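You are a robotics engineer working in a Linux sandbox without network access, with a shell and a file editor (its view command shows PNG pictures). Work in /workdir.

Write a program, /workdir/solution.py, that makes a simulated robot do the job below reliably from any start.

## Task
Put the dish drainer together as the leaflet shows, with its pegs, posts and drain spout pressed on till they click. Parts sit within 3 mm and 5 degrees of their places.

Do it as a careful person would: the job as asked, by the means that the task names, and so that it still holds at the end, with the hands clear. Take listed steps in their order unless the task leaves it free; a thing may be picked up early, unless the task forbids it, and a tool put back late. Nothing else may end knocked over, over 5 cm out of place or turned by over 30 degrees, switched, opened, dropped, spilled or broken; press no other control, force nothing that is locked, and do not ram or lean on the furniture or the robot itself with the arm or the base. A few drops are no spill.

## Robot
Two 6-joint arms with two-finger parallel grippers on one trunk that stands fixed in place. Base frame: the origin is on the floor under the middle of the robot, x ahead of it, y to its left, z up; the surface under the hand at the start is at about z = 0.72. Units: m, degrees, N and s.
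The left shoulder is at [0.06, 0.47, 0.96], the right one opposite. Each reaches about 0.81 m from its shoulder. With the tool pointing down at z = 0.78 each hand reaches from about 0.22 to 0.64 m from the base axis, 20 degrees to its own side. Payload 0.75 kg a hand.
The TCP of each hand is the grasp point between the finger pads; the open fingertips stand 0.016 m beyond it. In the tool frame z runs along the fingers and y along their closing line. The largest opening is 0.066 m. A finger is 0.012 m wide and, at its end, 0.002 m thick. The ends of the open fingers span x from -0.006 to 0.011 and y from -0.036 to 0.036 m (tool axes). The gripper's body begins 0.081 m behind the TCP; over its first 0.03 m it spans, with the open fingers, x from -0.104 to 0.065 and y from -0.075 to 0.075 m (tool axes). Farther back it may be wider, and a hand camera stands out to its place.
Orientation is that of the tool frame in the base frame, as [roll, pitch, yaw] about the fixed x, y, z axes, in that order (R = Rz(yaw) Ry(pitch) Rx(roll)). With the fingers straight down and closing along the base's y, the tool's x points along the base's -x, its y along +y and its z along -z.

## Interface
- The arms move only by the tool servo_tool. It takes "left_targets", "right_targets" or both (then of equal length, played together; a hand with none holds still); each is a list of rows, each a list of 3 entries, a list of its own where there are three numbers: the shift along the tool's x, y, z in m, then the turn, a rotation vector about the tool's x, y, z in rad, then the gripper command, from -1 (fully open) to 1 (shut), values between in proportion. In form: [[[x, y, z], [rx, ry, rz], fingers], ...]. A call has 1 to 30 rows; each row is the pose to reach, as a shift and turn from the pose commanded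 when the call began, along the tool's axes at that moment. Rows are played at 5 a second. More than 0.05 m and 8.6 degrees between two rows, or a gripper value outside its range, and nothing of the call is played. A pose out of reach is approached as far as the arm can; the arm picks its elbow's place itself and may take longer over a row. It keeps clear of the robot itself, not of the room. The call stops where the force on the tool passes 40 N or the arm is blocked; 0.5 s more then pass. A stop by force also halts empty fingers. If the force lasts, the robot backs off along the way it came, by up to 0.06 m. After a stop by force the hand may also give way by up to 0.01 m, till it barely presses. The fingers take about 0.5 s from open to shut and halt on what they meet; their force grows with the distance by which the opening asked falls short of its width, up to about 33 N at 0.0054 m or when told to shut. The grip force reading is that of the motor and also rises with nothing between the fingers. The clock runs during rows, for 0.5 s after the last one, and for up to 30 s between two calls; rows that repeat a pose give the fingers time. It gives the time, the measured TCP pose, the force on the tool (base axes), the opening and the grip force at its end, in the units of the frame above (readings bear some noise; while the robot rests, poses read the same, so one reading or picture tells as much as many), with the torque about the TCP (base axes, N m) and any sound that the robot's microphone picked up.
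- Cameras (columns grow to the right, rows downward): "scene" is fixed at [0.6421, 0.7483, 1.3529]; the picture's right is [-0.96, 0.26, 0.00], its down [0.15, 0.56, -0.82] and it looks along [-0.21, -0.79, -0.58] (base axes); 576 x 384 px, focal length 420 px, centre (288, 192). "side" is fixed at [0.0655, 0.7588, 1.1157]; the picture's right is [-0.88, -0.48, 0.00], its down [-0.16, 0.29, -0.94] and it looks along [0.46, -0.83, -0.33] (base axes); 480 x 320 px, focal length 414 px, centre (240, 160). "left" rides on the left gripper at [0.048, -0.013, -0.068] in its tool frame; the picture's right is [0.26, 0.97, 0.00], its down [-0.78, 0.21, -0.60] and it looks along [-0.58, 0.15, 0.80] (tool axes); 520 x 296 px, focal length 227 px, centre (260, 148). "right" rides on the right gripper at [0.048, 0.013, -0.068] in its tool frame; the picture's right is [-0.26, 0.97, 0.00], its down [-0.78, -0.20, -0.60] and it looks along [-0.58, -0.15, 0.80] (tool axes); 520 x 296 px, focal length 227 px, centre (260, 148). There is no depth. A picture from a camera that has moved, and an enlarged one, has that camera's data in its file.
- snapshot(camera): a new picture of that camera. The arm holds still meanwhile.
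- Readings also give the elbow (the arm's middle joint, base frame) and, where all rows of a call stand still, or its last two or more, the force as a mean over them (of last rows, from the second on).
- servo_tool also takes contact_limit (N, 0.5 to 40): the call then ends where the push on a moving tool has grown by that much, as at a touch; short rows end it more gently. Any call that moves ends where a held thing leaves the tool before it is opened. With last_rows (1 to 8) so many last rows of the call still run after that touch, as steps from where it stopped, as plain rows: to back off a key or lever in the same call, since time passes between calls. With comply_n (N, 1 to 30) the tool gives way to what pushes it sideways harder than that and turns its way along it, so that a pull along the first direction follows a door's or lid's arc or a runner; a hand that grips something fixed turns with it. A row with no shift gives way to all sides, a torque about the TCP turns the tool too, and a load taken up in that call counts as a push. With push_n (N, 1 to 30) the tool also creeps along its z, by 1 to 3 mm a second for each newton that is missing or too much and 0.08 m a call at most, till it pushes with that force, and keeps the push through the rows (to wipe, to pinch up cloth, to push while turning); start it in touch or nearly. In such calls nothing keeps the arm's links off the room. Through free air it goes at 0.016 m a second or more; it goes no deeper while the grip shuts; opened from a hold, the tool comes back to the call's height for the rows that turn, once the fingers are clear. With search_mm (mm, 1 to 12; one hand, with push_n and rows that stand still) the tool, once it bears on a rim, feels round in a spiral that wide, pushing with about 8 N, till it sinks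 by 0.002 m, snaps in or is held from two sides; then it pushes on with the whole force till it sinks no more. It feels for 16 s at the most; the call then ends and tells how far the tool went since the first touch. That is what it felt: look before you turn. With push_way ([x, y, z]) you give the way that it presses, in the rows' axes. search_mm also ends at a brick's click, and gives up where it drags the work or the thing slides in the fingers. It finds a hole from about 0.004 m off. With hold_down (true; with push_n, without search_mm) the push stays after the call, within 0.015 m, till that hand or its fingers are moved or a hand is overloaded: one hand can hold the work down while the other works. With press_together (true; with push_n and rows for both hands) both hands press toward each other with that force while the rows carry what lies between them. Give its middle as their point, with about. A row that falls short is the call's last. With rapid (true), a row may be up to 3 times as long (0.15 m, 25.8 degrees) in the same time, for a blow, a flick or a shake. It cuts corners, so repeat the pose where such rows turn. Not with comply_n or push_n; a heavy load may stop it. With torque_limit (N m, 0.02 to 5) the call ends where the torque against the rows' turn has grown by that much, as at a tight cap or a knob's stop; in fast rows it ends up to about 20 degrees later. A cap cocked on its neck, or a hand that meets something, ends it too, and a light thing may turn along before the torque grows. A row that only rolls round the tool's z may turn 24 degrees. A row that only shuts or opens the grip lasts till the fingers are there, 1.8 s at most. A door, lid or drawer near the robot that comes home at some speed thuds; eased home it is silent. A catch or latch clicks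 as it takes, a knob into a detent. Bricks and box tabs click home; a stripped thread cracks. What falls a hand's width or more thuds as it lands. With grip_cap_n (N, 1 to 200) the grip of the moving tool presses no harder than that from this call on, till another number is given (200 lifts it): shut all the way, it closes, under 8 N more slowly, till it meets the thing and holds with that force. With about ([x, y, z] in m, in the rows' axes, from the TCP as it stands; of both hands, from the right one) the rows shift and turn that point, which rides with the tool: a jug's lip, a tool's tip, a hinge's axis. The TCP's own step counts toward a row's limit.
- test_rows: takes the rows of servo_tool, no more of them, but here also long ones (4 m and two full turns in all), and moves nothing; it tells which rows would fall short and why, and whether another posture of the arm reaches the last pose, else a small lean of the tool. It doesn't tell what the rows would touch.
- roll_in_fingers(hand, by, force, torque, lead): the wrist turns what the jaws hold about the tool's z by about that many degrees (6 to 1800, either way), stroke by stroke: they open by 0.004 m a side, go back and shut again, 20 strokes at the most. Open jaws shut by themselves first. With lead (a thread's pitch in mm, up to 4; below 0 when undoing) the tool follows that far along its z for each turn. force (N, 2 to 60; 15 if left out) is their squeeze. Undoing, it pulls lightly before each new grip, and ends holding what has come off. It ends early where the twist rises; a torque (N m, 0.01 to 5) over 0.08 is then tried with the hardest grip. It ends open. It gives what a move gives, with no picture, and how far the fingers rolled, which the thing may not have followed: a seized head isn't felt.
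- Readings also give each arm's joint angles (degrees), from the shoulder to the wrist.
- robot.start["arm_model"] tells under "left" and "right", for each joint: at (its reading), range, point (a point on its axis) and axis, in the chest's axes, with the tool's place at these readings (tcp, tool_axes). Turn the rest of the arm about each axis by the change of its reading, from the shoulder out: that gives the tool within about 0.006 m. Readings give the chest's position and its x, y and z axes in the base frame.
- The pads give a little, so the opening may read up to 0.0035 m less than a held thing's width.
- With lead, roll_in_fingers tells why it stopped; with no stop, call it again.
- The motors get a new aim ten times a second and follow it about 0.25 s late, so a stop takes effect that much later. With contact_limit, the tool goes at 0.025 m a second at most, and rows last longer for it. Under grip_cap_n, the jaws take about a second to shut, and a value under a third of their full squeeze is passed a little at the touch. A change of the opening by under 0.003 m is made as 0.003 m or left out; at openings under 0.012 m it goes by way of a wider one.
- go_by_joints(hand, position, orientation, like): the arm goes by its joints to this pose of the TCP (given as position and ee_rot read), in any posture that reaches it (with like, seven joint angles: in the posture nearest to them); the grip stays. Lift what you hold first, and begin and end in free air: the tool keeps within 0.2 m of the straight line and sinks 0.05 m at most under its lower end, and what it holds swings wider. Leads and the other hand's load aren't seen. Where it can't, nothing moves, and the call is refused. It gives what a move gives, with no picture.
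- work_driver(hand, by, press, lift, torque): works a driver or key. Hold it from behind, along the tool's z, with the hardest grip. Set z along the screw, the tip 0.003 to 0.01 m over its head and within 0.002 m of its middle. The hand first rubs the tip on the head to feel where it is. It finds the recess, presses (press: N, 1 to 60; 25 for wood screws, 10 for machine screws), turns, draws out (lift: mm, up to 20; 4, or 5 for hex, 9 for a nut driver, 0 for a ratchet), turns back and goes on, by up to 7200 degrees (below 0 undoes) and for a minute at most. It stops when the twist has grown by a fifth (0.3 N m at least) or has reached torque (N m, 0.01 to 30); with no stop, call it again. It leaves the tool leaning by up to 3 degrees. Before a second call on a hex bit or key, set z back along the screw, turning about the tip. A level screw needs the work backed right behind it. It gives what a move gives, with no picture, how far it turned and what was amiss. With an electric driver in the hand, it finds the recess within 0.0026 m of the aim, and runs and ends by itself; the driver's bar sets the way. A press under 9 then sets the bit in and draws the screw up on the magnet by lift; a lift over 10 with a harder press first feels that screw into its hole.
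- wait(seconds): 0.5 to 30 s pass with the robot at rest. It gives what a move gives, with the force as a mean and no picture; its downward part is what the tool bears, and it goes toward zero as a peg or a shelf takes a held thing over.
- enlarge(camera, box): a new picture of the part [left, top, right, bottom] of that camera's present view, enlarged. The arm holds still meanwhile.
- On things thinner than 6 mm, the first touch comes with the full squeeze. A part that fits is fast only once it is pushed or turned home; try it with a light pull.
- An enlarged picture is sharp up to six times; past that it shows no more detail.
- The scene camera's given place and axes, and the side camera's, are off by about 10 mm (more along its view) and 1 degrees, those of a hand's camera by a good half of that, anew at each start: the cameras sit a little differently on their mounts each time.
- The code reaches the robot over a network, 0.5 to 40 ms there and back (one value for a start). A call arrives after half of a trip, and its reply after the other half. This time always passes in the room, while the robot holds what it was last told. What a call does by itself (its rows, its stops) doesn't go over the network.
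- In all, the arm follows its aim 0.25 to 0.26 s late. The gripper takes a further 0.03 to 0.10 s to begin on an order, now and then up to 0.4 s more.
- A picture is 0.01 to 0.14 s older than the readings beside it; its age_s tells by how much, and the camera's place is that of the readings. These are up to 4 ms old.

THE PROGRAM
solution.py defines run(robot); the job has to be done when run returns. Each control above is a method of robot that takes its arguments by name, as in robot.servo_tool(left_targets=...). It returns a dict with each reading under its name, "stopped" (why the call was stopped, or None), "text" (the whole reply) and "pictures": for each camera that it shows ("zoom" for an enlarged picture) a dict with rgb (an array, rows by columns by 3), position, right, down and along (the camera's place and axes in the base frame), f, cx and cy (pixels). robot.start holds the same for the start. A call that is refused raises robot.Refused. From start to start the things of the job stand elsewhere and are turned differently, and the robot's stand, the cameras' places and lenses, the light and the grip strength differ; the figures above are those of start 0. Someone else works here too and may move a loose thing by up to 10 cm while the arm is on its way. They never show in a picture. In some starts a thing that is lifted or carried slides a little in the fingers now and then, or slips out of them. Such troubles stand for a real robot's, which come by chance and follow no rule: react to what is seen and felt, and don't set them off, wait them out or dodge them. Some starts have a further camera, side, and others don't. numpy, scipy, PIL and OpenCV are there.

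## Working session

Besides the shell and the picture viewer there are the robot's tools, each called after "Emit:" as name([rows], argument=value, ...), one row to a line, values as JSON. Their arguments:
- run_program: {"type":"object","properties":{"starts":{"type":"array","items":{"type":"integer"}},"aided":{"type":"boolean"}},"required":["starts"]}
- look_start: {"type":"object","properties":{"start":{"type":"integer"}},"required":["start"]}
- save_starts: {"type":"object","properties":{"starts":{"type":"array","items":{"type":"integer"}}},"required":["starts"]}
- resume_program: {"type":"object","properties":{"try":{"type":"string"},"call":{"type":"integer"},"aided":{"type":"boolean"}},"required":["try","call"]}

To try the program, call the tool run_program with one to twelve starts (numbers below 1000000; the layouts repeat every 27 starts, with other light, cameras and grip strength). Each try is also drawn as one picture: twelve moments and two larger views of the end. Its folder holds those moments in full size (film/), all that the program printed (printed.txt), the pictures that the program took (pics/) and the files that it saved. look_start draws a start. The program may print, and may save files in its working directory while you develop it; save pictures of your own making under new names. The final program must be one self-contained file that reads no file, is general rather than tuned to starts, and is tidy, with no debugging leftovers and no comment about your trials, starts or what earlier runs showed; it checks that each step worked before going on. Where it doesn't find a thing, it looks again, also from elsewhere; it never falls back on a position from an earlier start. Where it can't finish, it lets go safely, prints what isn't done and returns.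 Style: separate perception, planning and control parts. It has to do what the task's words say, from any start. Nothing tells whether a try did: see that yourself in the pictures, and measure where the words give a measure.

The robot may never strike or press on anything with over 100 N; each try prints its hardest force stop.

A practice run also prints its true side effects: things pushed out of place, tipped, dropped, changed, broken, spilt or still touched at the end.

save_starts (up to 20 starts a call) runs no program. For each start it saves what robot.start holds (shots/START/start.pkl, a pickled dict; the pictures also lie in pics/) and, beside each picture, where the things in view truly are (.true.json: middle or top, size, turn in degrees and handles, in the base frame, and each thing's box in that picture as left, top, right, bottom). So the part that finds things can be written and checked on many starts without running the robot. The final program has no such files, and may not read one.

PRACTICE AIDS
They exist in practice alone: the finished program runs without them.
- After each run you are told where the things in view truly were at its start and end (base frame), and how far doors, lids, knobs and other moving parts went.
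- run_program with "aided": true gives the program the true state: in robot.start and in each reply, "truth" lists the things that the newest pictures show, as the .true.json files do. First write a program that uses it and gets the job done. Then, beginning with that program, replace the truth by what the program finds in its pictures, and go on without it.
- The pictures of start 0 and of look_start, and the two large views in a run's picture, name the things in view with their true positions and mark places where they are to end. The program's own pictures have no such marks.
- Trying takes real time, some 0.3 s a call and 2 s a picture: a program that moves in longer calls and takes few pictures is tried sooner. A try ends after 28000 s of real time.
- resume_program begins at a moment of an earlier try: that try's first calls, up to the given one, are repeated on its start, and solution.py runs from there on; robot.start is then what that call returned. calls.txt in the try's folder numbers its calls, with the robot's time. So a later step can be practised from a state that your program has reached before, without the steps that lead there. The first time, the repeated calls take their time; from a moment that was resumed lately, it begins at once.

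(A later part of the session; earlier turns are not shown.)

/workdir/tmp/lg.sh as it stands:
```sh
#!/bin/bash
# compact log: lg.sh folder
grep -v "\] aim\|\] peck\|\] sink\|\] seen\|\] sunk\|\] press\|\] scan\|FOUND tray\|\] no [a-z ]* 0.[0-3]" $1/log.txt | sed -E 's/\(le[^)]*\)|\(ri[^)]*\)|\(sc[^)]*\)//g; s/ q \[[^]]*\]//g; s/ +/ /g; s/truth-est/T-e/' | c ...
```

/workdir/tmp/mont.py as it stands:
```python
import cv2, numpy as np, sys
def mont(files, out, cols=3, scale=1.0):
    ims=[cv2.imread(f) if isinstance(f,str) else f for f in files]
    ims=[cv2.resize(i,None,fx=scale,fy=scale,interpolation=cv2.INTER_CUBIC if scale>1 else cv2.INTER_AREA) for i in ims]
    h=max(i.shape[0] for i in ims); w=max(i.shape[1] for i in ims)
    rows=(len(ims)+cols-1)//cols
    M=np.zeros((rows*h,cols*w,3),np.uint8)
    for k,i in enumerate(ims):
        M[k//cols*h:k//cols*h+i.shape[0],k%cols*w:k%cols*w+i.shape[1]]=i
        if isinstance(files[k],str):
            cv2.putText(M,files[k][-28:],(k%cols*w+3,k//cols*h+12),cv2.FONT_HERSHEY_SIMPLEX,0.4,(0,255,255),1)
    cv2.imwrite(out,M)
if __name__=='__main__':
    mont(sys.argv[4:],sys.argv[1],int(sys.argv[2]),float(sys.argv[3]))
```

```bash
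cd /workdir && tmp/lg.sh runs/024_start27 140 | grep -v FOUND | tail -32; echo; tmp/lg.sh runs/024_start36 140 | grep -v FOUND | tail -32
```

```text
 ~~~~~~~~~^^^^^^^
 File "solution.py", line 2324, in g
 def g(self,*a,**k): fn(self,*a,**k); return f(self,*a,**k)
 ~^^^^^^^^^^^^^
 File "solution.py", line 2297, in g
 t=time.time(); r=f(self,*a,**k); DBG['dt']=time.time()-t; after(self,r,*a,**k); return r
 ~^^^^^^^^^^^^^
 File "solution.py", line 2125, in fill
 return self.move_aside(part, *goal)
 ~~~~~~~~~~~~~~~^^^^^^^^^^^^^
 File "solution.py", line 2114, in move_aside
 raise Trouble(f"there is no way to handle the {part.kind}")
<run_path>.Trouble: there is no way to handle the hoop

During handling of the above exception, another exception occurred:

Traceback (most recent call last):
 File "solution.py", line 2346, in run
 job.work(); job.finish()
 ~~~~~~~~^^
 File "solution.py", line 2163, in work
 self.hands.recover()
 ~~~~~~~~~~~~~~~~~~^^
 File "solution.py", line 2297, in g
 t=time.time(); r=f(self,*a,**k); DBG['dt']=time.time()-t; after(self,r,*a,**k); return r
 ~~~~~^^^^^^^^^^^^^^^
 File "solution.py", line 2344, in quit
 if DBG['troubles']>MAXT or job.lookout.given_up: raise RuntimeError('dev abort')
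 ^^^^^^^^^^^^^^^^^^^^^^^^^^^^^^^
RuntimeError: dev abort

real 2909.0973551273346

[386s L57] follow peg [0.74, 0.82] True
 TEXT ['heard: snap']
[433s L67] DONE peg [-0.09 -0. 0.48] [ 1.16 0.46 -0.22] T-e [-4.64 -1.91 0.8 ] tilt 1 yaw -149.0
[433s L69] ===== peg 0 r tilt 1 roll -1 at [0, 0, 70] -> r tilt 0 roll -0
 TEXT ['heard: snap']
[495s L85] DONE peg [-0.25 0.23 0.74] [ 0.08 -0.12 -0.1 ] T-e [-3.88 -1.77 0.66] tilt 0 yaw -90.0
[495s L86] ===== peg 0 r tilt 0 roll -0 at [0, 0, 70] -> r tilt 0 roll -0
 TEXT ['heard: snap']
[559s L106] DONE peg [0.07 0.05 0.44] [-0.11 -0.6 0.16] T-e [-4.18 -1.24 1.08] tilt 1 yaw 1.0
[559s L107] ===== cup 12 l tilt 40 roll -0 at [12, 0, 23] >> l tilt 29 roll -8 | r tilt 43 roll 8 at [-12, 0, 60] -> r tilt 30 roll 0
[658s L120] DONE cup [ 0.15 0.26 -0.05] [-0.01 -0.3 0.08] T-e [-4.02 -1.81 0.93] tilt 0 yaw 90.0
[658s L121] ===== divider 7 l tilt 50 roll 1 at [0, -1, 85] -> l tilt 50 roll 0
[776s L143] DONE divider [-2.13 -1.85 0.93] [-0.89 1.85 0.77] T-e [-5.23 -3.55 1.42] tilt 0 yaw -89.0
[776s L144] ===== spout 1 r tilt 33 roll 0 at [2, 0, 31] -> r tilt 30 roll -0
[828s L153] follow spout [0.65, 0.68] True
[828s L153] NOT YET spout [0.58 0.12 2.79] [-0.12 -5.92 -0.11] T-e [-5.12 -2.41 0.75] tilt 96 yaw -113.0
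[855s L159] NOT YET spout [0.73 0.09 2.29] [-0.37 -6.06 -0.08] T-e [-5.05 -3.04 0.66] tilt 96 yaw -119.0
[873s L165] NOT YET spout [0.16 0.18 2.3 ] [-0.06 -5.52 0.11] T-e [-5.28 -2.97 1. ] tilt 96 yaw -116.0
[894s L171] NOT YET spout [ 0.69 2.35 -3.35] [-0.61 -5.66 -0.37] T-e [-3.97 -2.88 0.55] tilt 96 yaw -123.0
[894s L173] follow tray [0.24, 0.57] True
[899s L175] follow spout [0.09, 0.76] True
[919s L178] NOT YET spout [0.08 0.06 2.43] [ 0.08 -5.47 -0.1 ] T-e [-3.21 -5.22 0.98] tilt 96 yaw -130.0
[941s L184] NOT YET spout [0.18 0.05 2.44] [ 0.05 -5.4 0.23] T-e [-3.08 -5.54 0.86] tilt 96 yaw -135.0
[963s L190] NOT YET spout [ 0.24 2.88 -2.37] [-1.18 -5.37 -0.19] T-e [-2.17 -5.49 0.81] tilt 96 yaw -135.0
[968s L194] follow spout [0.32, 0.76] True
[986s L197] NOT YET spout [0.27 0.08 2.3 ] [ 0.25 -5.41 -0.18] T-e [ 3.13 -1.59 0.75] tilt 96 yaw -132.0
[1007s L203] follow spout [0.58, 0.77] True
[1007s L203] NOT YET spout [0.25 0.03 2.7 ] [ 0.09 -5.49 0.03] T-e [ 3.36 -1.9 0.81] tilt 96 yaw -144.0
[1028s L209] follow spout [0.59, 0.78] True
[1028s L209] NOT YET spout [0.26 0.09 2.48] [ 0.61 -5.32 0.1 ] T-e [ 3.64 -1.91 0.72] tilt 96 yaw -147.0
Not done: spout, post, post, post, post, rail, rail
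real 1870.496586561203
```

```bash
cd /workdir && tmp/lg.sh runs/024_start35 140 | grep -v FOUND | tail -32; echo; tmp/lg.sh runs/024_start41 140 | grep -v FOUND | tail -40
```

```text
[926s L186] follow peg [0.5, 0.57] True
[928s L189] follow peg [0.42, 0.54] True
[929s L190] follow peg [0.44, 0.58] True
[932s L193] follow peg [0.57, 0.61] True
[933s L194] follow peg [0.45, 0.59] True
[938s L195] follow peg [0.41, 0.44] True
[938s L195] NOT YET peg [ -0.25 -0.28 -18.88] [-0.79 0.29 -0.35] T-e [-1.48 6.85 19.96] tilt 1 yaw 42.0
[941s L199] follow peg [0.48, 0.52] True
[945s L200] follow peg [0.13, 0.48] True
[950s L202] follow peg [0.44, 0.52] True
[952s L204] follow peg [0.52, 0.61] True
[952s L205] follow peg [0.53, 0.61] True
[955s L208] follow peg [0.49, 0.54] True
[958s L211] follow peg [0.52, 0.56] True
[960s L213] follow peg [0.22, 0.5] True
[965s L214] NOT YET peg [ -0.59 0.06 -26.16] [-0.42 0.1 -0.16] T-e [-0.62 7.03 27.25] tilt 1 yaw 42.0
[979s L218] follow peg [0.42, 0.37] True
[982s L219] follow peg [0.39, 0.53] True
[990s L225] follow peg [0.57, 0.64] True
[991s L226] follow peg [0.6, 0.63] True
[992s L227] follow peg [0.5, 0.54] True
[994s L229] follow peg [0.39, 0.53] True
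[995s L230] follow peg [-1, -1] True
[996s L231] follow peg [-1, -1] True
[1000s L232] NOT YET peg [ 0.34 -1.99 -23.59] [-1.28 1.9 0.44] T-e [ 1.01 2.23 24.64] tilt 3 yaw 39.0
[1019s L236] follow peg [0.15, 0.09] False
[1037s L237] follow tray [0.09, 0.03] False
Trying the peg again: the tray isn't where it was
[1040s L237] ===== peg 0 r tilt 3 roll 2 at [0, 0, 71] -> r tilt 0 roll 0
[1048s L237] follow peg [0.01, 0.02] False
Not done: peg, peg, cup, divider, spout, post, post, post, post, rail, rail
real 2230.175352573395

 TEXT ['stops so far: 1']
[754s L161] follow divider [0.08, 0.46] True
[804s L168] follow divider [0.4, 0.44] True
[804s L168] NOT YET divider [ 0.91 -1.62 -3.17] [1.02 1.61 0.27] T-e [-7.81 0.85 1.09] tilt 0 yaw -89.0
[818s L171] follow cup [0.06, 0.26] False
Trying the divider again: the cup isn't where it was
[1068s L186] no cup 0.46 0.34 8s
Trying the divider again: the divider isn't to be found
Traceback (most recent call last):
 File "solution.py", line 2158, in work
 self.fill(place)
 ~~~~~~~~~^^^^^^^
 File "solution.py", line 2324, in g
 def g(self,*a,**k): fn(self,*a,**k); return f(self,*a,**k)
 ~^^^^^^^^^^^^^
 File "solution.py", line 2297, in g
 t=time.time(); r=f(self,*a,**k); DBG['dt']=time.time()-t; after(self,r,*a,**k); return r
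 ~^^^^^^^^^^^^^
 File "solution.py", line 2120, in fill
 raise Trouble(f"the {place.base.kind if parts else place.kind} isn't to be found")
<run_path>.Trouble: the divider isn't to be found

During handling of the above exception, another exception occurred:

Traceback (most recent call last):
 File "solution.py", line 2346, in run
 job.work(); job.finish()
 ~~~~~~~~^^
 File "solution.py", line 2163, in work
 self.hands.recover()
 ~~~~~~~~~~~~~~~~~~^^
 File "solution.py", line 2297, in g
 t=time.time(); r=f(self,*a,**k); DBG['dt']=time.time()-t; after(self,r,*a,**k); return r
 ~~~~~^^^^^^^^^^^^^^^
 File "solution.py", line 2344, in quit
 if DBG['troubles']>MAXT or job.lookout.given_up: raise RuntimeError('dev abort')
 ^^^^^^^^^^^^^^^^^^^^^^^^^^^^^^^
RuntimeError: dev abort

real 2050.5257816314697
```

```bash
cd /workdir && tmp/lg.sh runs/024_start27 140 | grep -v "FOUND\|TEXT\|File\|~~" | head -75
```

```text
[147s L5] ===== hoop 1 l tilt 28 roll -20 at [0, 0, 88] -> l tilt 28 roll -20
[162s L8] follow hoop [0.76, 0.82] True
[204s L15] DONE hoop [-0.29 -0.01 -0.07] [-1.8 0.11 -0.05] T-e [3.05 1.87 1.98] tilt 2 yaw -90.0
[204s L16] ===== hoop 0 l tilt 22 roll -20 at [0, 0, 88] -> l tilt 22 roll -20
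[251s L28] DONE hoop [-0.36 -0.2 -0.08] [-0.03 0.07 -0.04] T-e [2.55 1.08 1.79] tilt 0 yaw -90.0
[251s L29] ===== hoop 0 l tilt 14 roll -10 at [0, 0, 88] -> l tilt 14 roll -10
[261s L32] follow hoop [0.74, 0.81] True
[296s L39] follow hoop [0.14, 0.68] True
[296s L39] NOT YET hoop [-0.09 0.88 -0.01] [ 5.04 0.08 -0.01] T-e [2.54 0.82 1.83] tilt 5 yaw -90.0
[344s L45] DONE hoop [-0.19 0.06 -0.14] [-0.27 -0.08 -0.02] T-e [2.29 1.54 2.05] tilt 0 yaw -90.0
[344s L46] ===== hoop 0 l tilt 10 roll 0 at [0, 0, 88] -> l tilt 10 roll 0
[398s L56] follow hoop [0.21, 0.71] True
[398s L56] NOT YET hoop [-0.11 0.76 0.05] [4.81 0.02 0.04] T-e [1.92 0.91 2.07] tilt 5 yaw -90.0
[434s L62] DONE hoop [ 0.27 0.03 -0.11] [ 2.3 -0.1 -0.03] T-e [2.14 1.35 2.22] tilt 2 yaw -90.0
[434s L63] ===== peg 0 r tilt 10 roll 0 at [0, 0, 70] -> r tilt 10 roll -0
[450s L66] follow peg [0.76, 0.79] True
[517s L85] DONE peg [-0.05 0.04 0.42] [ 0.2 0.01 -0. ] T-e [1.44 2.9 1.53] tilt 0 yaw -164.0
[517s L86] ===== peg 0 r tilt 0 roll -0 at [0, 0, 70] -> r tilt 0 roll 0
[578s L105] DONE peg [0.16 0.02 0.69] [ 0.03 -0.89 0.02] T-e [1.63 3.45 1.59] tilt 1 yaw 0.0
[578s L106] ===== peg 0 r tilt 0 roll 0 at [0, 0, 70] -> r tilt 0 roll 0
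[636s L122] DONE peg [-0.14 0.03 0.37] [ 0.05 0.2 -0.2 ] T-e [2.41 3.07 1.95] tilt 0 yaw 180.0
[636s L123] ===== cup 10 l tilt 50 roll 0 at [0, -2, 24] >> l tilt 44 roll -1 | r tilt 56 roll 1 at [0, -11, 61] -> r tilt 50 roll 0
[736s L136] DONE cup [ 0.48 0.19 -0.09] [ 0.11 -0.23 0.05] T-e [2.17 3.47 1.51] tilt 0 yaw 90.0
[736s L137] ===== divider 7 l tilt 50 roll -0 at [0, 15, 45] >> l tilt 32 roll -1 | r tilt 48 roll -1 at [0, -1, 85] -> r tilt 30 roll -0
[751s L140] follow divider [0.73, 0.76] True
[843s L151] DONE divider [-0.38 -0.59 0.79] [-1.08 -0.23 0.18] T-e [1.82 4.3 2.36] tilt 0 yaw -90.0
[843s L152] ===== spout 2 r tilt 31 roll -30 at [4, 2, 29] -> r tilt 32 roll -30
[860s L154] follow spout [0.69, 0.72] True
[914s L163] follow tray [-1, -1] True
[919s L164] follow spout [0.63, 0.67] True
[939s L170] DONE spout [ 0.14 -0.14 0.49] [-0.3 -0.05 -0.05] T-e [1.92 4.29 1.43] tilt 90 yaw -180.0
[939s L172] ===== post 12 r tilt 40 roll -0 at [1, -1, 58] >> r tilt 57 roll -3 | l tilt 43 roll -3 at [-1, 1, 23] -> l tilt 60 roll -0
[1042s L189] DONE post [-0.11 0.1 0.1 ] [0.16 0.05 0.12] T-e [-0.91 5.14 2.09] tilt 0 yaw 45.0
[1042s L190] ===== post 1 r tilt 30 roll -0 at [0, 1, 58] -> r tilt 30 roll -0
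[1109s L209] DONE post [ 0.13 -0.23 0.34] [0.04 0.01 0.03] T-e [-1.24 3.43 1.79] tilt 0 yaw -90.0
[1109s L210] ===== post 0 r tilt 10 roll 0 at [0, 0, 58] -> r tilt 10 roll 0
[1146s L216] follow post [0.56, 0.64] True
[1150s L217] follow post [0.5, 0.82] True
[1193s L236] follow post [0.73, 0.77] True
[1193s L236] DONE post [-0.02 0.18 0.1 ] [ 0.05 -0.07 -0.06] T-e [-0.47 4.75 1.49] tilt 0 yaw -136.0
[1193s L237] ===== post 0 r tilt 1 roll -0 at [0, 0, 58] -> r tilt 0 roll 0
[1248s L250] DONE post [-0.1 -0.01 0.14] [-0.01 0.08 0.05] T-e [-0.67 2.41 1.82] tilt 0 yaw 1.0
[1248s L251] ===== rail 2 r tilt 40 roll 0 at [-26, 0, 13] -> r tilt 40 roll 0
[1285s L254] follow tray [0.06, 0.03] False
Trying the rail again: the tray isn't where it was
[1287s L255] follow rail [0.12, 0.07] False
[1324s L257] ===== rail 6 r tilt 19 roll 1 at [-27, 0, 14] >> r tilt 44 roll -4 | l tilt 46 roll 4 at [69, 0, 13] -> l tilt 50 roll -0
[1385s L268] follow rail [0.74, 0.77] True
[1406s L271] DONE rail [0.01 0.05 0.02] [-0.58 0. -0.05] T-e [-0.88 3.97 1.78] tilt 0 yaw -81.0
[1406s L272] ===== rail 9 r tilt 25 roll 15 at [150, -2, 13] -> r tilt 25 roll 15
[1418s L274] follow rail [-1, -1] True
[1425s L275] follow rail [0.43, 0.44] True
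[1461s L281] DONE rail [-0.2 0.01 0.4 ] [ 0.49 -0.01 0.17] T-e [-0.58 3.78 2.4 ] tilt 0 yaw -81.0
[1471s L285] follow hoop [0.34, 0.63] True
[1521s L304] DONE hoop [-0.25 -0.38 0.11] [ 1.71 0. -0.13] T-e [-1.35 3.49 2.26] tilt 2 yaw -81.0
[1561s L310] NOT YET hoop [-0.22 -0.19 0.1 ] [-2.76 -0.07 -0.24] T-e [-1.1 3.62 2.29] tilt 3 yaw -81.0
[1583s L316] follow hoop [0.45, 0.73] True
[1583s L316] NOT YET hoop [-0.06 -1.03 0.07] [-5. -0.09 -0.16] T-e [-1.07 3.6 2.47] tilt 5 yaw -81.0
Trying the hoop again: there is no way to handle the hoop
Trying the hoop again: there is no way to handle the hoop
Trying the hoop again: there is no way to handle the hoop
Trying the hoop again: there is no way to handle the hoop
Trying the hoop again: there is no way to handle the hoop
Trying the hoop again: there is no way to handle the hoop
Traceback (most recent call last):
<run_path>.Trouble: there is no way to handle the hoop

During handling of the above exception, another exception occurred:
```

```bash
cd /workdir && ls runs/024_start27 | grep -v "look\|miss" | head -40; ls runs/024_start27/film
```

```text
calls.txt
ck_0hoop_169.pkl
ck_0hoop_1843.pkl
ck_10post_1134.pkl
ck_11post_1228.pkl
ck_12post_1325.pkl
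ck_13post_1458.pkl
ck_14rail_1540.pkl
ck_14rail_1625.pkl
ck_15rail_1713.pkl
ck_1hoop_1879.pkl
ck_1hoop_1916.pkl
ck_1hoop_1950.pkl
ck_1hoop_1954.pkl
ck_1hoop_1958.pkl
ck_1hoop_1962.pkl
ck_1hoop_1966.pkl
ck_1hoop_1970.pkl
ck_1hoop_234.pkl
ck_2hoop_309.pkl
ck_2hoop_380.pkl
ck_3hoop_413.pkl
ck_3hoop_478.pkl
ck_4peg_509.pkl
ck_5peg_640.pkl
ck_6peg_743.pkl
ck_7cup_833.pkl
ck_8divider_917.pkl
ck_9spout_1026.pkl
film
film.png
log.txt
pics
plays.pkl
printed.txt
solution.py
00_0s.png
01_45s.png
02_109s.png
03_167s.png
04_237s.png
05_375s.png
06_517s.png
07_808s.png
08_951s.png
09_1118s.png
10_1379s.png
11_1597s.png
```

View /workdir/runs/024_start27/film.png

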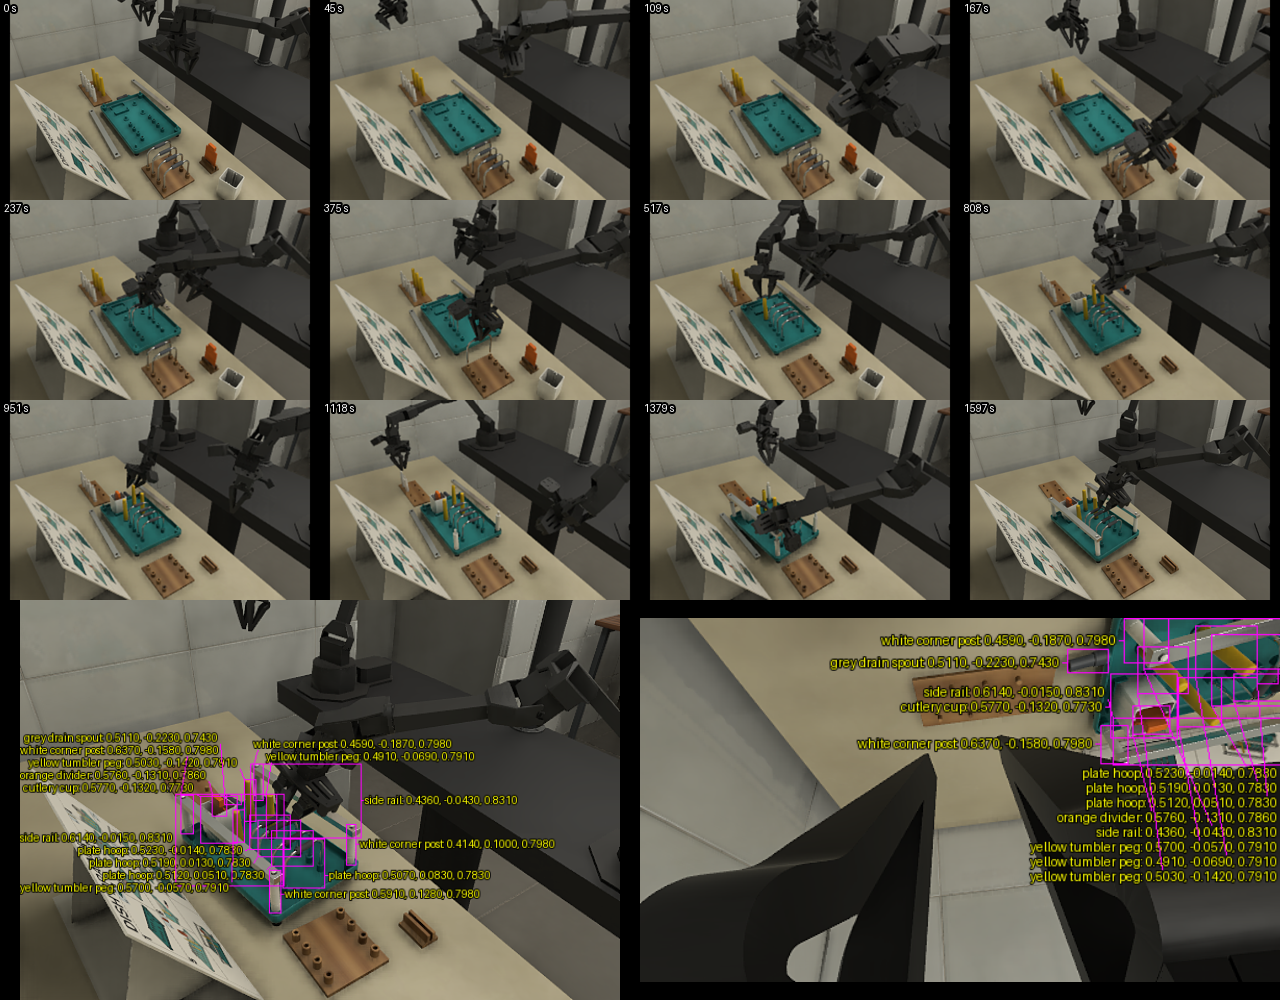

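```bash
cd /workdir && cat src/d_models.py
```

```text
# =============================================================================
# Models of the kit, its holders and the robot. A part goes home along its own -z.
# =============================================================================

SIGNS = (1, -1)
TRAY_FLOOR = 16
HOOP_ROWS = (14, 46, 78, 110)
PEG_STUDS = ((40, -34), (-40, -34), (-40, -108))
CORNERS = ((90, 145), (-90, 145), (90, -145), (-90, -145))
CUP_FRAME = np.array([34, -110, 0])
NIPPLE = np.array([-45, -164, 23.3])


def tray_shape():
    s = Shape(TEAL)
    s.outline(103.55, 158.4, 32.8, 12, (24, 38, 4), 1.3)
    s.outline(101.65, 156.6, 22, 9, (16, 26, 3), 3.15)
    s.solid([(a * x, b * y, z) for a in SIGNS for b in SIGNS for x, y in ((103, 150), (95, 158)) for z in (13, 16)])
    for a in SIGNS:
        s.block((a * 104.6, -147, 15), (a * 102.4, 147, 33.6))
        s.block((-92, a * 159.5, 15), (92, a * 157.3, 33.6))
        for y in HOOP_ROWS:
            s.stud(a * 45, y, TRAY_FLOOR, 32.7, 7.4)
            s.ring((a * 45, y, 32.7), 3.45, 10)
        s.block(CUP_FRAME + (-31.55, a * 31.55, 15), CUP_FRAME + (31.55, a * 28.6, 27.6), (10, 0, 0))
        for b in SIGNS:
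            s.block(CUP_FRAME + (b * 31.55, a * 28.6, 15), CUP_FRAME + (b * 28.6, a * 12, 27.6), (0, 3, 1))
            s.rod((a * 92, b * 147, 16), (a * 92, b * 147, 32.4), 12.5)
    for x, y in CORNERS:
        s.rod((x, y, 0), (x, y, 13), 8)
        s.stud(x, y, TRAY_FLOOR, 33.4, 11)
        s.stud(x, y, 33.4, 47.8, 4, 4)
    for x, y in PEG_STUDS:
        s.stud(x, y, TRAY_FLOOR, 20.2, 10.9, 1)
        s.stud(x, y, 20.2, 34.5, 4.85, 4)
    s.rod(NIPPLE + 5 * Y, NIPPLE, 10, 2)
    s.ring(NIPPLE, 10, 16, Y)
    s.rod(NIPPLE, NIPPLE - 13.6 * Y, 6.35, 5)
    s.ring(NIPPLE - 13.6 * Y, 6, 14, Y)
    return s.done()


def hoop_shape():
    s = Shape(METAL)
    for a in SIGNS:
        s.rod((a * 45, 0, 0), (a * 45, 0, 65.6), 2.9, 16)
        s.ring((a * 45, 0, 0), 2.6, 6)
        s.arc((a * 22.6, 0, 65.6), a * X, Z, 22.4, 7, 2.9, math.pi / 2)
        bend = [(a * (22.6 + 22.4 * math.cos(t)), 0, 65.6 + 22.4 * math.sin(t)) for t in np.linspace(0, 1.7, 5)]
        for start, end in zip(bend, bend[1:]):
            s.rod(start, end, 2.6)
    s.paint = GREY
    s.rod((-19.8, 0, 88), (19.8, 0, 88), 5.9, 12)
    for a in SIGNS:
        s.ring((a * 19.8, 0, 88), 5.6, 14, X)
    return s.done()


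def peg_shape():
    s = Shape(YELLOW)
    s.ring((0, 0, 0), 9.25, 18)
    s.rod((0, 0, 0), (0, 0, 16), 9.45, 4)
    s.rod((0, 0, 16), (0, 0, 94.7), 9.45, 20, 7.2)
    s.arc((0, 0, 94.7), X, Y, 1.9, 14, 5.3)
    s.rod((0, 0, 94.7), (0, 0, 99.7), 7.2, 0, 3.7)
    return s.done()


def post_shape():
    s = Shape(WHITE)
    s.ring((0, 0, 0), 7.8, 18)
    s.stud(0, 0, 0, 70, 8, 20)
    s.stud(0, 0, 70, 86.3, 4.1, 4)
    return s.done()


def cup_shape():
    s = Shape(WHITE)
    s.outline(26.6, 26.6, 74.1, 4.3, (10, 10, 2), 1.2)
    s.outline(27, 27, 1, 4.5, (8, 8, 1), 1)
    s.block((-26, -26, 0), (26, 26, 3))
    for a in SIGNS:
        s.block((a * 27.8, -24, 0.5), (a * 25.5, 24, 74.6))
        s.block((-24, a * 27.8, 0.5), (24, a * 25.5, 74.6))
        for b in SIGNS:
            s.line((a * 22.4, b * 22.4, 0), (a * 22.4, b * 22.4, 74), 10, 5.5)
            s.solid([(a * x, b * y, z) for z in (0.5, 74.6)
                     for x, y in ((27.8, 23.5), (26.3, 26.3), (23.5, 27.8), (23.5, 25.5), (25.5, 23.5))])
            s.block((a * 3, b * 26, 2), (a * 5, b * 21.1, 71.3), (1, 2, 8))
    return s.done()


def divider_shape():
    s = Shape(ORANGE)
    s.block((-1.85, -24.15, 0), (1.85, 24.15, 74), (1, 10, 14))
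    s.block((-5.65, -13.4, 74), (5.65, 13.4, 91.3), (3, 8, 5))
    return s.done()


def spout_shape():
    s = Shape(GREY)
    s.ring((0, 0, 0), 10.1, 20)
    s.stud(0, 0, 0, 15.4, 10.35, 7)
    s.stud(0, 0, 15.4, 49.7, 8.3, 12)
    return s.done()


def rail_shape():
    s = Shape(METAL)
    s.block((-156.8, -9.8, 0), (156.8, 9.8, 12.5), (40, 5, 2))
    for a in SIGNS:
        s.ring((a * 145, 0, 12.5), 4.9, 16)
    return s.done()


def peg_board_shape():
    s = Shape(WOOD)
    s.block((-44.8, -109.8, 0), (44.8, 109.8, 7.7), (12, 26, 1))
    for y in range(-78, 79, 26):
        x, radius = (26, 4) if y % 52 else (-26, 4.8)
        s.rod((x, y, 7.7), (x, y, 21), radius)
    return s.done()


def hoop_board_shape():
    s = Shape(WOOD)
    s.block((-59.9, -67.8, 0), (59.9, 67.8, 7.7), (16, 18, 1))
    for x, y in itertools.product((-45, 45), (-48, -16, 16, 48)):
        s.stud(x, y, 7.7, 24.7, 7.5)
    return s.done()


def divider_stand_shape():
    s = Shape(WOOD)
    s.block((-18, -30, 0), (18, 30, 7.7), (6, 10, 1))
    for a in SIGNS:
        s.block((a * 3, -30, 7.7), (a * 9, 30, 25), (1, 8, 2))
    return s.done()


def leaflet_shape():
    s = Shape(PAPER)
    sheet = [(0, -210, 7.5), (0, 210, 7.5), (148.5, 210, 264.7), (148.5, -210, 264.7)]
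    for start, end in zip(sheet, sheet[1:] + sheet[:1]):
        s.line(start, end, 30)
    s.solid(sheet + [(x + 5.2, y, z - 3) for x, y, z in sheet])
    s.block((5, -210, 0), (192, 210, 1.5))
    s.solid([(x, y, z) for y in (-190, 190) for x, z in ((5, 0), (192, 0), (150, 255))])
    return s.done()


def platform_shape():
    """What the arms stand on."""
    s = Shape(BLACK)
    for y in range(-600, 600, 150):
        s.block((-240, y, 773), (180, y + 150, 833), (0, 1, 0))
    for shoulder in SHOULDERS.values():
        s.rod(shoulder[:3, 3] / MM - 120 * Z, shoulder[:3, 3] / MM, 80)
    return s.done()


def finger_shape(side):
    """In the tool's axes, with the pad at y = 0."""
    def section(back):
        return np.array([(x, side * y, 15.55 - back) for x in (-1.26 - 0.355 * back, 8.6 + 0.203 * back)
                         for y in (0.1 * back, min(2.1 + 0.436 * back, 27))])
    s = Shape(BLACK)
    tip = section(0)
    for start, end in zip(tip, section(28)):
        s.line(start, end, 10)
    for i, j, n in ((0, 2, 4), (1, 3, 4), (0, 1, 1), (2, 3, 1)):
        s.line(tip[i], tip[j], n)
    s.solid(np.r_[tip, section(57)])
    s.block((-27, side * 5.7, -41.5), (24, side * 29, -75))
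    return s.done()


def palm_shape(camera_y):
    s = Shape(BLACK)
    s.block((-22, -76, -73), (22, 76, -97))
    s.block((-40, -45, -92), (40, 45, -98))
    s.block((42, camera_y - 11, -68), (66, camera_y + 11, -90))
    s.solid([(x, y, z) for y in (-25, 25) for x, z in ((-100, -95), (-112, -120), (-72, -140), (-28, -132), (-28, -110))])
    s.rod((0, 0, -97), (0, 0, -225), 35)
    return s.done()


def limb_shape(end, radius):
    s = Shape(BLACK)
    for k in range(3):
        s.rod(end / MM * k / 3, end / MM * (k + 1) / 3, radius)
    return s.done()


SHAPES = {"tray": tray_shape(), "hoop": hoop_shape(), "peg": peg_shape(), "post": post_shape(), "cup": cup_shape(),
          "divider": divider_shape(), "spout": spout_shape(), "rail": rail_shape(), "peg board": peg_board_shape(),
          "hoop board": hoop_board_shape(), "divider stand": divider_stand_shape(), "leaflet": leaflet_shape(),
          "finger": finger_shape(1), "thumb": finger_shape(-1), "left palm": palm_shape(-14),
          "right palm": palm_shape(14), "upper arm": limb_shape(UPPER_ARM, 50), "forearm": limb_shape(X * FOREARM, 34),
          "platform": platform_shape()}


def seat(x, y, z, yaw=0.0):
    return flat_pose(x * MM, y * MM, z * MM, yaw)


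# What is on the table, with the parts that each holder carries.
KIT = (("tray", []), ("leaflet", []),
       ("peg board", [("post", seat(26, y, 8)) if y % 52 else ("peg", seat(-26, y, 8)) for y in range(-78, 79, 26)]),
       ("hoop board", [("hoop", seat(0, y, 8)) for y in (-48, -16, 16, 48)]),
       ("divider stand", [("divider", seat(0, 0, 8))]), ("cup", []), ("rail", []), ("rail", []), ("spout", []))

# Which of a part's own directions may point up when it lies loose, the likeliest first.
SIDES_UP = {"hoop": [(0, 1, 0.035)], "peg": [(1, 0, -0.028), Z], "post": [X, Z], "cup": [Z, X, Y, -Z],
            "divider": [(1, 0, 0.05)], "spout": [(1, 0, -0.055), Z], "rail": [Z, Y]}
```

```bash
cd /workdir && grep -n "L25[0-8]\]" runs/024_start27/log.txt | cut -c1-220; ls runs/024_start27 | grep "miss2[5]\|look25"; sed -n 1536,1630p runs/024_start27/calls.txt | cut -c1-110 | grep -v enlarge | head -50
```

```text
377:[1248s L250] DONE post [-0.1  -0.01  0.14] [-0.01  0.08  0.05] truth-est [-0.67  2.41  1.82] tilt 0 yaw 1.0
378:[1248s L251] ===== rail 2 r tilt 40 roll 0 q [19, 33, 131, 87, 36, 24] at [-26, 0, 13] -> r tilt 40 roll 0 q [27, 59, 45, 40, 60, 101]
379:[1285s L254] follow tray [0.06, 0.03] False
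381:[1287s L255] follow rail [0.12, 0.07] False
382:[1287s L255] scan [ 0.49 -0.06  0.74] [ 0.11 65.  ] {'anyhow': True}
383:[1303s L256] FOUND tray 0.74(le.75 ri.75 sc.75 si.73 c0.74) [529 -42 743] yaw 9 up 1.00 21s
384:[1303s L256] no rail 0.16  13s
385:[1303s L256] no rail 0.00 0.00 0.00  3s
386:[1303s L256] scan [ 0.64 -0.08  0.73] [ 0.11 65.  ] {'anyhow': True}
387:[1324s L257] FOUND rail 0.74(le.77 ri.74 sc.73 si.73 c0.87) 0.74(le.77 ri.73 sc.73 si.73 c0.85) [659 -79 725] yaw -86 up 1.00 14s
388:[1324s L257] ===== rail 6 r tilt 19 roll 1 q [10, -26, 115, 0, 70, 0] at [-27, 0, 14] >> r tilt 44 roll -4 q [35, 16, 106, 55, 44, 90] | l tilt 46 roll 4 q [-45, 26, 90, -52, 42, -101] at [69, 0, 13] -> l tilt 50 rol
look250.jpg
look250.pkl
look251.jpg
look251.pkl
look252.jpg
look252.pkl
look253.jpg
look253.pkl
look254.jpg
look254.pkl
look255.jpg
look255.pkl
look256.jpg
look256.pkl
look257.jpg
look257.pkl
look258.jpg
look258.pkl
look259.jpg
look259.pkl
miss255_4_tray.jpg
miss256_5_rail.jpg
miss257_6_rail.jpg
miss257_7_rail.jpg
1541 1256.9 s servo_tool
1542 1258.2 s servo_tool
1547 1259.9 s servo_tool
1549 1261.3 s servo_tool
1550 1262.5 s servo_tool
1551 1263.2 s servo_tool
1552 1263.9 s servo_tool
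1553 1264.7 s servo_tool
1554 1265.4 s servo_tool
1555 1266.5 s servo_tool
1560 1273.3 s servo_tool
1561 1281.9 s servo_tool
1562 1284.6 s servo_tool
1567 1286.7 s servo_tool
1568 1287.4 s servo_tool
1576 1294.9 s servo_tool
1577 1299.4 s servo_tool
1578 1303.0 s servo_tool
1603 1323.6 s servo_tool
1626 1335.3 s servo_tool
1627 1337.6 s servo_tool
1628 1344.2 s servo_tool
1629 1345.4 s servo_tool
```

```bash
cd /workdir && cat src/k_plan.py
```

```text
# =============================================================================
# Planning, 2: grasps, handovers, places to watch from, and routes.
# =============================================================================

Hold = collections.namedtuple("Hold", "arm grasp width")
Plan = collections.namedtuple("Plan", "cost first meeting second seat")
NO_PLAN = Plan(math.inf, None, None, None, None)

LOWEST, HIGHEST = np.array([-150, -90, 19, -160, 10, -168]) * DEG, np.array([150, 68.5, 165, 160, 120, 168]) * DEG
EASY_LOW, EASY_HIGH = np.array([-120, -50, 50, -90, 30, -140]) * DEG, np.array([120, 61, 140, 90, 100, 140]) * DEG
PRESSING = np.array([0, 4, 0, 0, 0, 0]) * DEG
SPARE_OPENING = 13 * MM
STAND_OFF = 35 * MM
LIFT = 35 * MM
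HOVER = 20 * MM


def strain(angles):
    """How awkward postures are: endless near a joint's end, a straight elbow or a straight wrist."""
    share = np.maximum((EASY_LOW - angles) / (EASY_LOW - LOWEST), (angles - EASY_HIGH) / (HIGHEST - EASY_HIGH))
    return np.where(share <= 1, (1, 1, 4, 1, 2, 1) * share.clip(0) ** 2, np.inf).sum(-1)


def tightness(gap, least, ample):
    return math.inf if gap < least * MM else 2 * max((ample * MM - gap) / ((ample - least) * MM), 0) ** 2


def cheapest(guesses, extra, patience=40):
    """The index at which guess + extra(index) is least, and that sum. Extras are dear, and never negative."""
    best, least = None, math.inf
    for flat in np.argsort(guesses, axis=None)[:20000]:
        index = np.unravel_index(flat, guesses.shape)
        patience -= best is not None
        if guesses[index] >= least or patience < 0:
            break
        cost = guesses[index] + extra(*index)
        if cost < least:
            best, least = index, cost
    return best, least


def feasible(guesses, best, most=150):
    """The most promising grasps among those that there is room for."""
    order = np.argsort(guesses)[:np.isfinite(guesses).sum()]
    return np.fromiter(itertools.islice((k for k in order if best(k)[1] < math.inf), most), int)


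@functools.lru_cache(maxsize=None)
def finger_solids(opening):
    return solids_of([Thing("finger", pose(Y * opening / 2)), Thing("thumb", pose(-Y * opening / 2))])


def opening_for(width):
    return min(width + SPARE_OPENING, WIDEST)


def backed(tool, distance=STAND_OFF):
    return tool @ pose(-Z * distance)


class Planner:
    def __init__(self, scene):
        self.scene = scene

    def gap(self, solids, obstacles, limit):
        return min(solids.wire[:, 2].min() - self.scene.table.pose[2, 3], solids.gap(obstacles, limit))

    def crowding(self, arm, tool, width, obstacles, part):
        """How tight it is for the open hand at a grasp and on its way there."""
        fingers, palm = finger_solids(opening_for(width)), SHAPES[arm.side + " palm"].solids
        cost = sum(tightness((solids.wire @ tool[2, :3]).min() + tool[2, 3] - self.scene.table.pose[2, 3], least, ample)
                   for solids, least, ample in ((finger_solids(width), 0, 2), (palm, 7, 22)))
        # The robot keeps the hand off its own platform by where it reads it to be.
        read, platform = SHOULDERS[arm.side] @ tool_pose(arm.angles_for(tool)), self.scene.platform.shape.solids
        for solids, place, others, least, ample in (
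                (palm, tool, platform, 0, 6), (palm, read, platform, -2, 4), (palm, tool, obstacles, 5, 22),
                (fingers, tool, obstacles, 1, 6), (palm, tool, part, 6, 12), (fingers, tool, part, 1.5, 3),
                (fingers, backed(tool, STAND_OFF / 2), obstacles, 1.5, 6), (palm, backed(tool), obstacles, 7, 15)):
            if cost < math.inf:
                cost += tightness(solids.moved(place).gap(others, ample * MM), least, ample)
        return cost

    def options(self, arm, part, at, way, holds, widths, reserve=0.0):
        """For each grasp, what it costs to have the part at a pose and to move it out along a way: a guess,
        and a function that gives the best turn of the part and what the things around add to the guess."""
        turns = KINDS[part.kind].turns
        tools = at @ turns[:, None] @ holds
        tilt = np.arccos(-tools[..., 2, 2].clip(-1, 1))
        costs = strain(arm.angles_for(tools) + reserve) + np.where(tilt < 82 * DEG, (tilt / (50 * DEG)) ** 2, np.inf)
        costs += 0.3 * strain(arm.angles_for(pose(way) @ tools)) + 0.1 * strain(arm.angles_for(backed(tools)))
        obstacles = solids_of(self.scene.obstacles(part, self.scene.platform)).near(at[:3, 3], 0.45)
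        own, guesses = part.shape.solids.moved(at), costs.min(0)

        @functools.lru_cache(maxsize=None)
        def best(k):
            index, cost = cheapest(costs[:, k], lambda i: self.crowding(arm, tools[i, k], widths[k], obstacles, own))
            return turns[index or 0], cost - guesses[k]
        return guesses, best

    def plan(self, part, home, way, placers, at=None):
        """How to get a part home, coming in against a way: with one hand, or else from one hand to the other.
        With 'at', as if the part lay there."""
        kind, arms = KINDS[part.kind], self.scene.arms
        holds, widths, costs = kind.grasps, kind.widths, kind.costs
        holder = next((arm for arm in arms if arm.held is part), None)
        if holder and at is None:
            holds, widths, costs = np.r_[holds, [inv(part.local)]], np.r_[widths, holder.width], np.r_[costs, 0]
            takes = {holder: (np.r_[np.full(len(kind.costs), np.inf), 0], lambda k: (pose(), 0.0))}
        else:
            takes = {arm: self.options(arm, part, part.pose if at is None else at, Z * LIFT, holds, widths) for arm in arms}
        reserve = PRESSING * kind.clicks * home[2, 2]
        puts = {arm: self.options(arm, part, home, way, holds, widths, reserve) for arm in placers}

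        def single(arm):
            (take, taking), (put, putting) = takes[arm], puts[arm]
            index, cost = cheapest(take + put + costs, lambda k: taking(k)[1] + putting(k)[1], 100)
            if index is None:
                return NO_PLAN
            turn = taking(*index)[0]
            return Plan(cost, Hold(arm, turn @ holds[index], widths[index]), None, None, home @ putting(*index)[0] @ inv(turn))

        def double(giver):
            taker = self.scene.other(giver)
            (take, taking), (put, putting) = takes[giver], puts[taker]
            firsts, seconds = (feasible(guesses + costs, best) for guesses, best in (takes[giver], puts[taker]))
            one, two = holds[firsts], kind.turns[:, None] @ holds[seconds]
            tips, wrists = (np.linalg.norm((one @ point)[:, None, None] - two @ point, axis=-1) for point in (FINGERTIP, WRIST))
            guesses = 4 + (1.5 - tips / 0.03).clip(0) + (3 - wrists / 0.13).clip(0)
            guesses += (take + costs)[firsts, None, None] + (put + costs)[seconds]
            guesses[(wrists < 0.25) | (tips < 18 * MM)] = np.inf

            def meeting(a, t, b):
                return self.meeting(Hold(giver, one[a], widths[firsts[a]]), Hold(taker, two[t, b], widths[seconds[b]]))

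            def extra(a, t, b):
                cost = taking(firsts[a])[1] + putting(seconds[b])[1]
                return cost + meeting(a, t, b)[1] if cost < math.inf else cost

            index, cost = cheapest(guesses, extra, 200)
            if index is None:
                return NO_PLAN
            a, t, b = index
            turn = taking(firsts[a])[0]
            return Plan(cost, Hold(giver, turn @ one[a], widths[firsts[a]]), meeting(*index)[0] @ inv(turn),
                              Hold(taker, turn @ two[t, b], widths[seconds[b]]),
                              home @ putting(seconds[b])[0] @ inv(turn @ kind.turns[t]))

        plans = [NO_PLAN] + [single(arm) for arm in takes if arm in puts]
        if min(plan.cost for plan in plans) > 8:
            plans += [double(arm) for arm in takes if self.scene.other(arm) in puts]
        return min(plans, key=lambda plan: plan.cost)

    def free_spots(self, part):
        """Poses in which the part could lie on the table with room around it, in groups, the best first."""
        others = [thing for thing in self.scene.things if thing is not part]
        obstacles, middles = solids_of(others), np.array([thing.middle for thing in others])
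        feet = obstacles.wire[:, :2]
        low, high = np.maximum(middles.min(0)[:2], (0.29, -1)), feet.max(0) - 0.03
        spots = np.mgrid[low[0]:high[0]:0.02, feet[:, 1].min() + 0.03:high[1]:0.02].reshape(2, -1).T
        reach = cdist(spots, [shoulder[:2, 3] for shoulder in SHOULDERS.values()]).min(1)
        merits = cdist(spots, feet).min(1).clip(0, 0.09) - 0.3 * (reach - 0.45).clip(0) - 0.1 * cdist(spots, [part.middle[:2]])[:, 0]
        for _ in range(6):
            spot = spots[merits.argmax()]
            merits[cdist(spots, [spot])[:, 0] < 0.1] = -np.inf
            for rest in rests_of(part)[:2]:
                poses = [flat_pose(*spot, self.scene.table.pose[2, 3], yaw * DEG) @ rest for yaw in range(0, 360, 30)]
                yield [T for T in poses if part.shape.solids.moved(T).gap(obstacles, 0.02) > 0.015]

    def stopover(self, part, *onward):
        """How to lay the part on the table; if a home, a way and placers follow, so that it can go on there."""
        if not any(arm.held is part or self.hold(arm, part) for arm in self.scene.arms):
            return NO_PLAN
        for poses in self.free_spots(part):
            plans = [self.plan(part, T, Z * LIFT, self.scene.arms) for T in poses]
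            index, _ = cheapest(np.array([plan.cost for plan in plans]),
                                lambda k: self.plan(part, *onward, at=poses[k]).cost if onward else 0)
            if index:
                return plans[index[0]]
        return NO_PLAN

    def hold(self, arm, thing):
        """The best way for an arm to hold a thing where it is."""
        kind = KINDS[thing.kind]
        guesses, best = self.options(arm, thing, thing.pose, np.zeros(3), kind.grasps, kind.widths)
        index, _ = cheapest(guesses + kind.costs, lambda k: best(k)[1])
        return index and Hold(arm, best(*index)[0] @ kind.grasps[index], kind.widths[index])

    def meeting(self, first, second):
        """A pose of the part in the air at which both hands can hold it, and its cost."""
        hands = [[finger_solids(opening_for(hold.width)).moved(hold.grasp), SHAPES[hold.arm.side + " palm"].solids.moved(hold.grasp)]
                 for hold in (first, second)]
        shut = finger_solids(first.width).moved(first.grasp)
        cost = tightness(shut.gap(finger_solids(second.width).moved(second.grasp), 20 * MM), 9, 20)
        if cost < math.inf:
            cost += tightness(Solids.join(hands[0]).gap(Solids.join(hands[1]), 15 * MM), 9, 15)
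            cost += tightness(hands[0][1].gap(hands[1][1], 45 * MM), 25, 45)
        if cost == math.inf:
            return None, cost
        across = ((second.grasp - first.grasp) @ WRIST)[:3]
        level = turn_onto(across, second.arm.base.pose[:3, 3] - first.arm.base.pose[:3, 3])
        middle = (first.grasp[:3, 3] + second.grasp[:3, 3]) / 2
        poses = MEETING_POSES @ pose(-level @ middle, level)
        poses[:, 2, 3] += self.scene.table.pose[2, 3]
        costs = np.zeros(len(poses))
        for hold in (first, second):
            tools = poses @ hold.grasp
            costs += strain(hold.arm.angles_for(tools)) + 0.3 * strain(hold.arm.angles_for(backed(tools)))
            costs += np.where(tools[:, 2, 2] < 0.15, (1 + tools[:, 2, 2]) ** 2, np.inf)
        return poses[costs.argmin()], cost + costs.min()

    def moving_solids(self, arm, angles):
        tool, forearm = arm.tool_at(angles), arm.base.pose @ link_frames(angles + arm.joints.offsets)[3]
        riders = [thing for thing in self.scene.scenery() if thing.parent is arm.tool]
        return Solids.join([thing.shape.solids.moved(tool @ thing.local) for thing in riders]
                           + [SHAPES["forearm"].solids.moved(forearm)])

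    def obstacles(self, arm):
        return solids_of(self.scene.obstacles(arm.held) + self.scene.other(arm).body)

    def rest(self, arm):
        """A posture out of the way, on the arm's own side."""
        return np.array([math.copysign(10, -arm.base.pose[1, 3]), -25, 115, 0, 70, 0]) * DEG

    def route(self, arm, goal):
        """Postures that lead the arm to a goal clear of everything, or None."""
        obstacles, ends = self.obstacles(arm), (arm.angles, goal)
        tools = [arm.tool_at(angles) for angles in ends]
        gaps = [self.gap(self.moving_solids(arm, angles), obstacles, 40 * MM) for angles in ends]

        def raised(angles, tool):
            inward = unit((arm.base.pose - tool)[:3, 3] * (1, 1, 0))
            shifts = [(Z + inward * share) * height for height in (0.04, 0.08, 0.12, 0.17) for share in (0, 0.4)]
            postures = [arm.angles_for(shifted(tool, shift)) for shift in shifts + [-0.06 * tool[:3, 2]]]
            return [angles] + [posture for posture in postures if strain(posture) < math.inf]

        @functools.lru_cache(maxsize=None)
        def risk(a, b):
            count = int(norm(np.subtract(b, a) * (0.6, 0.6, 0.45, 0.25, 0.3, 0.15)) / 0.02 + 0.99)
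            total = 0.0
            for angles in np.linspace(a, b, count + 1)[1:]:
                place = arm.tool_at(angles)[:3, 3]
                allowed = min(gap - 2 * MM + 0.06 * norm(place - tool[:3, 3]) for gap, tool in zip(gaps, tools))
                gap = self.gap(self.moving_solids(arm, angles), obstacles, 40 * MM)
                total += 0.1 * tightness(gap, min(14, allowed / MM - 0.2 * abs(allowed / MM)), 40)
                if total == math.inf:
                    break
            return total

        middle = np.mean(ends, 0)
        detours = ([], [middle - np.array([0, 15, 0, 0, 0, 0]) * DEG], [np.r_[self.rest(arm)[:3], middle[3:]]])
        routes = [[ends[0], out] + detour + [back, goal]
                  for out in raised(ends[0], tools[0]) for detour in detours for back in raised(goal, tools[1])]
        lengths = np.array([np.linalg.norm(np.diff(route, axis=0) * (1, 1, 1, 0.5, 0.5, 0.3), axis=1).sum() for route in routes])

        def route_risk(k):
            total, stops = 0.0, list(map(tuple, routes[k]))
            for n in [0, -2] + list(range(1, len(stops) - 2)):
                total += risk(stops[n], stops[n + 1]) if total < math.inf else 0
            return total

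        index, _ = cheapest(lengths, route_risk, 12)
        return index and routes[index[0]][1:]

    def viewpoint(self, arm, points, busy=(), steep=35 * DEG, shun=(), height=0.0):
        """A posture from which the arm's camera sees the points, clear of the other arm in its busy postures,
        and from another side than the lines of sight that are to be shunned."""
        other, middle = self.scene.other(arm), points.mean(0)
        eye = arm.camera.local[:3, 3]
        aim = pose(rotation=turn_onto(np.array([0.012, 0, 0.012]) - eye, Z)) @ pose(-eye)
        nearest = max(0.17, 2.0 * np.linalg.norm(points - middle, axis=1).max())
        ranges = np.repeat(nearest + np.array([0, 0.05, 0.11, 0.19, 0.3]), len(VIEW_TURNS))
        sights = np.tile(VIEW_TURNS, (5, 1, 1))
        lines = sights[:, :3, 2]
        sights[:, :3, 3] = middle - lines * ranges[:, None]
        postures = arm.angles_for(sights @ aim)
        guesses = strain(postures) + 6 * ranges + ((np.arcsin(-lines[:, 2]) - steep) / (30 * DEG)) ** 2
        guesses += np.nan_to_num(np.linalg.norm(postures - arm.angles, axis=1)) * 0.3
        guesses[(sights @ aim)[:, 2, 3] < self.scene.table.pose[2, 3] + height] = np.inf
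        for line in shun:
            guesses += 1.5 * (lines @ unit(line)) ** 4
        hands = [self.moving_solids(other, angles) for angles in busy]
        things = [solids_of(self.scene.obstacles(arm.held, other.held))]
        blinds, obstacles = Solids.join(things + hands[-1:]), Solids.join([self.obstacles(arm)] + hands)

        @functools.lru_cache(maxsize=None)
        def hidden(place):
            rays = points - place
            return np.mean((1 - blinds.cast(np.array(place), rays)[0]) * np.linalg.norm(rays, axis=1) > 22 * MM)

        def extra(k):
            cost = 5 * hidden(tuple(sights[k, :3, 3].round(4)))
            return cost + tightness(self.gap(self.moving_solids(arm, postures[k]), obstacles, 55 * MM), 30, 55)

        index, _ = cheapest(guesses, extra, 120)
        return None if index is None else postures[index]


MEETING_POSES = np.array([pose((x, y, 0.21), rot(Z * yaw * DEG) @ rot(X * lean * DEG) @ rot(Y * roll * DEG))
                          for x in (0.38, 0.46) for y in (-0.05, 0.05) for yaw in (-25, 0, 25) for lean in (-20, 0, 20)
                          for roll in range(0, 360, 20)])
VIEW_TURNS = np.array([pose(rotation=rot(Z * yaw * DEG) @ rot(Y * (90 + dip) * DEG) @ rot(Z * roll * DEG))
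                       for yaw in range(0, 360, 15) for dip in (15, 27, 40, 55, 72) for roll in range(0, 360, 45)])
```

```bash
cd /workdir && R=runs/024_start27; python3 tmp/mont.py tmp/m.jpg 2 0.65 $R/look252.jpg $R/look253.jpg $R/look254.jpg $R/miss255_4_tray.jpg
```

```text
(no output)
```

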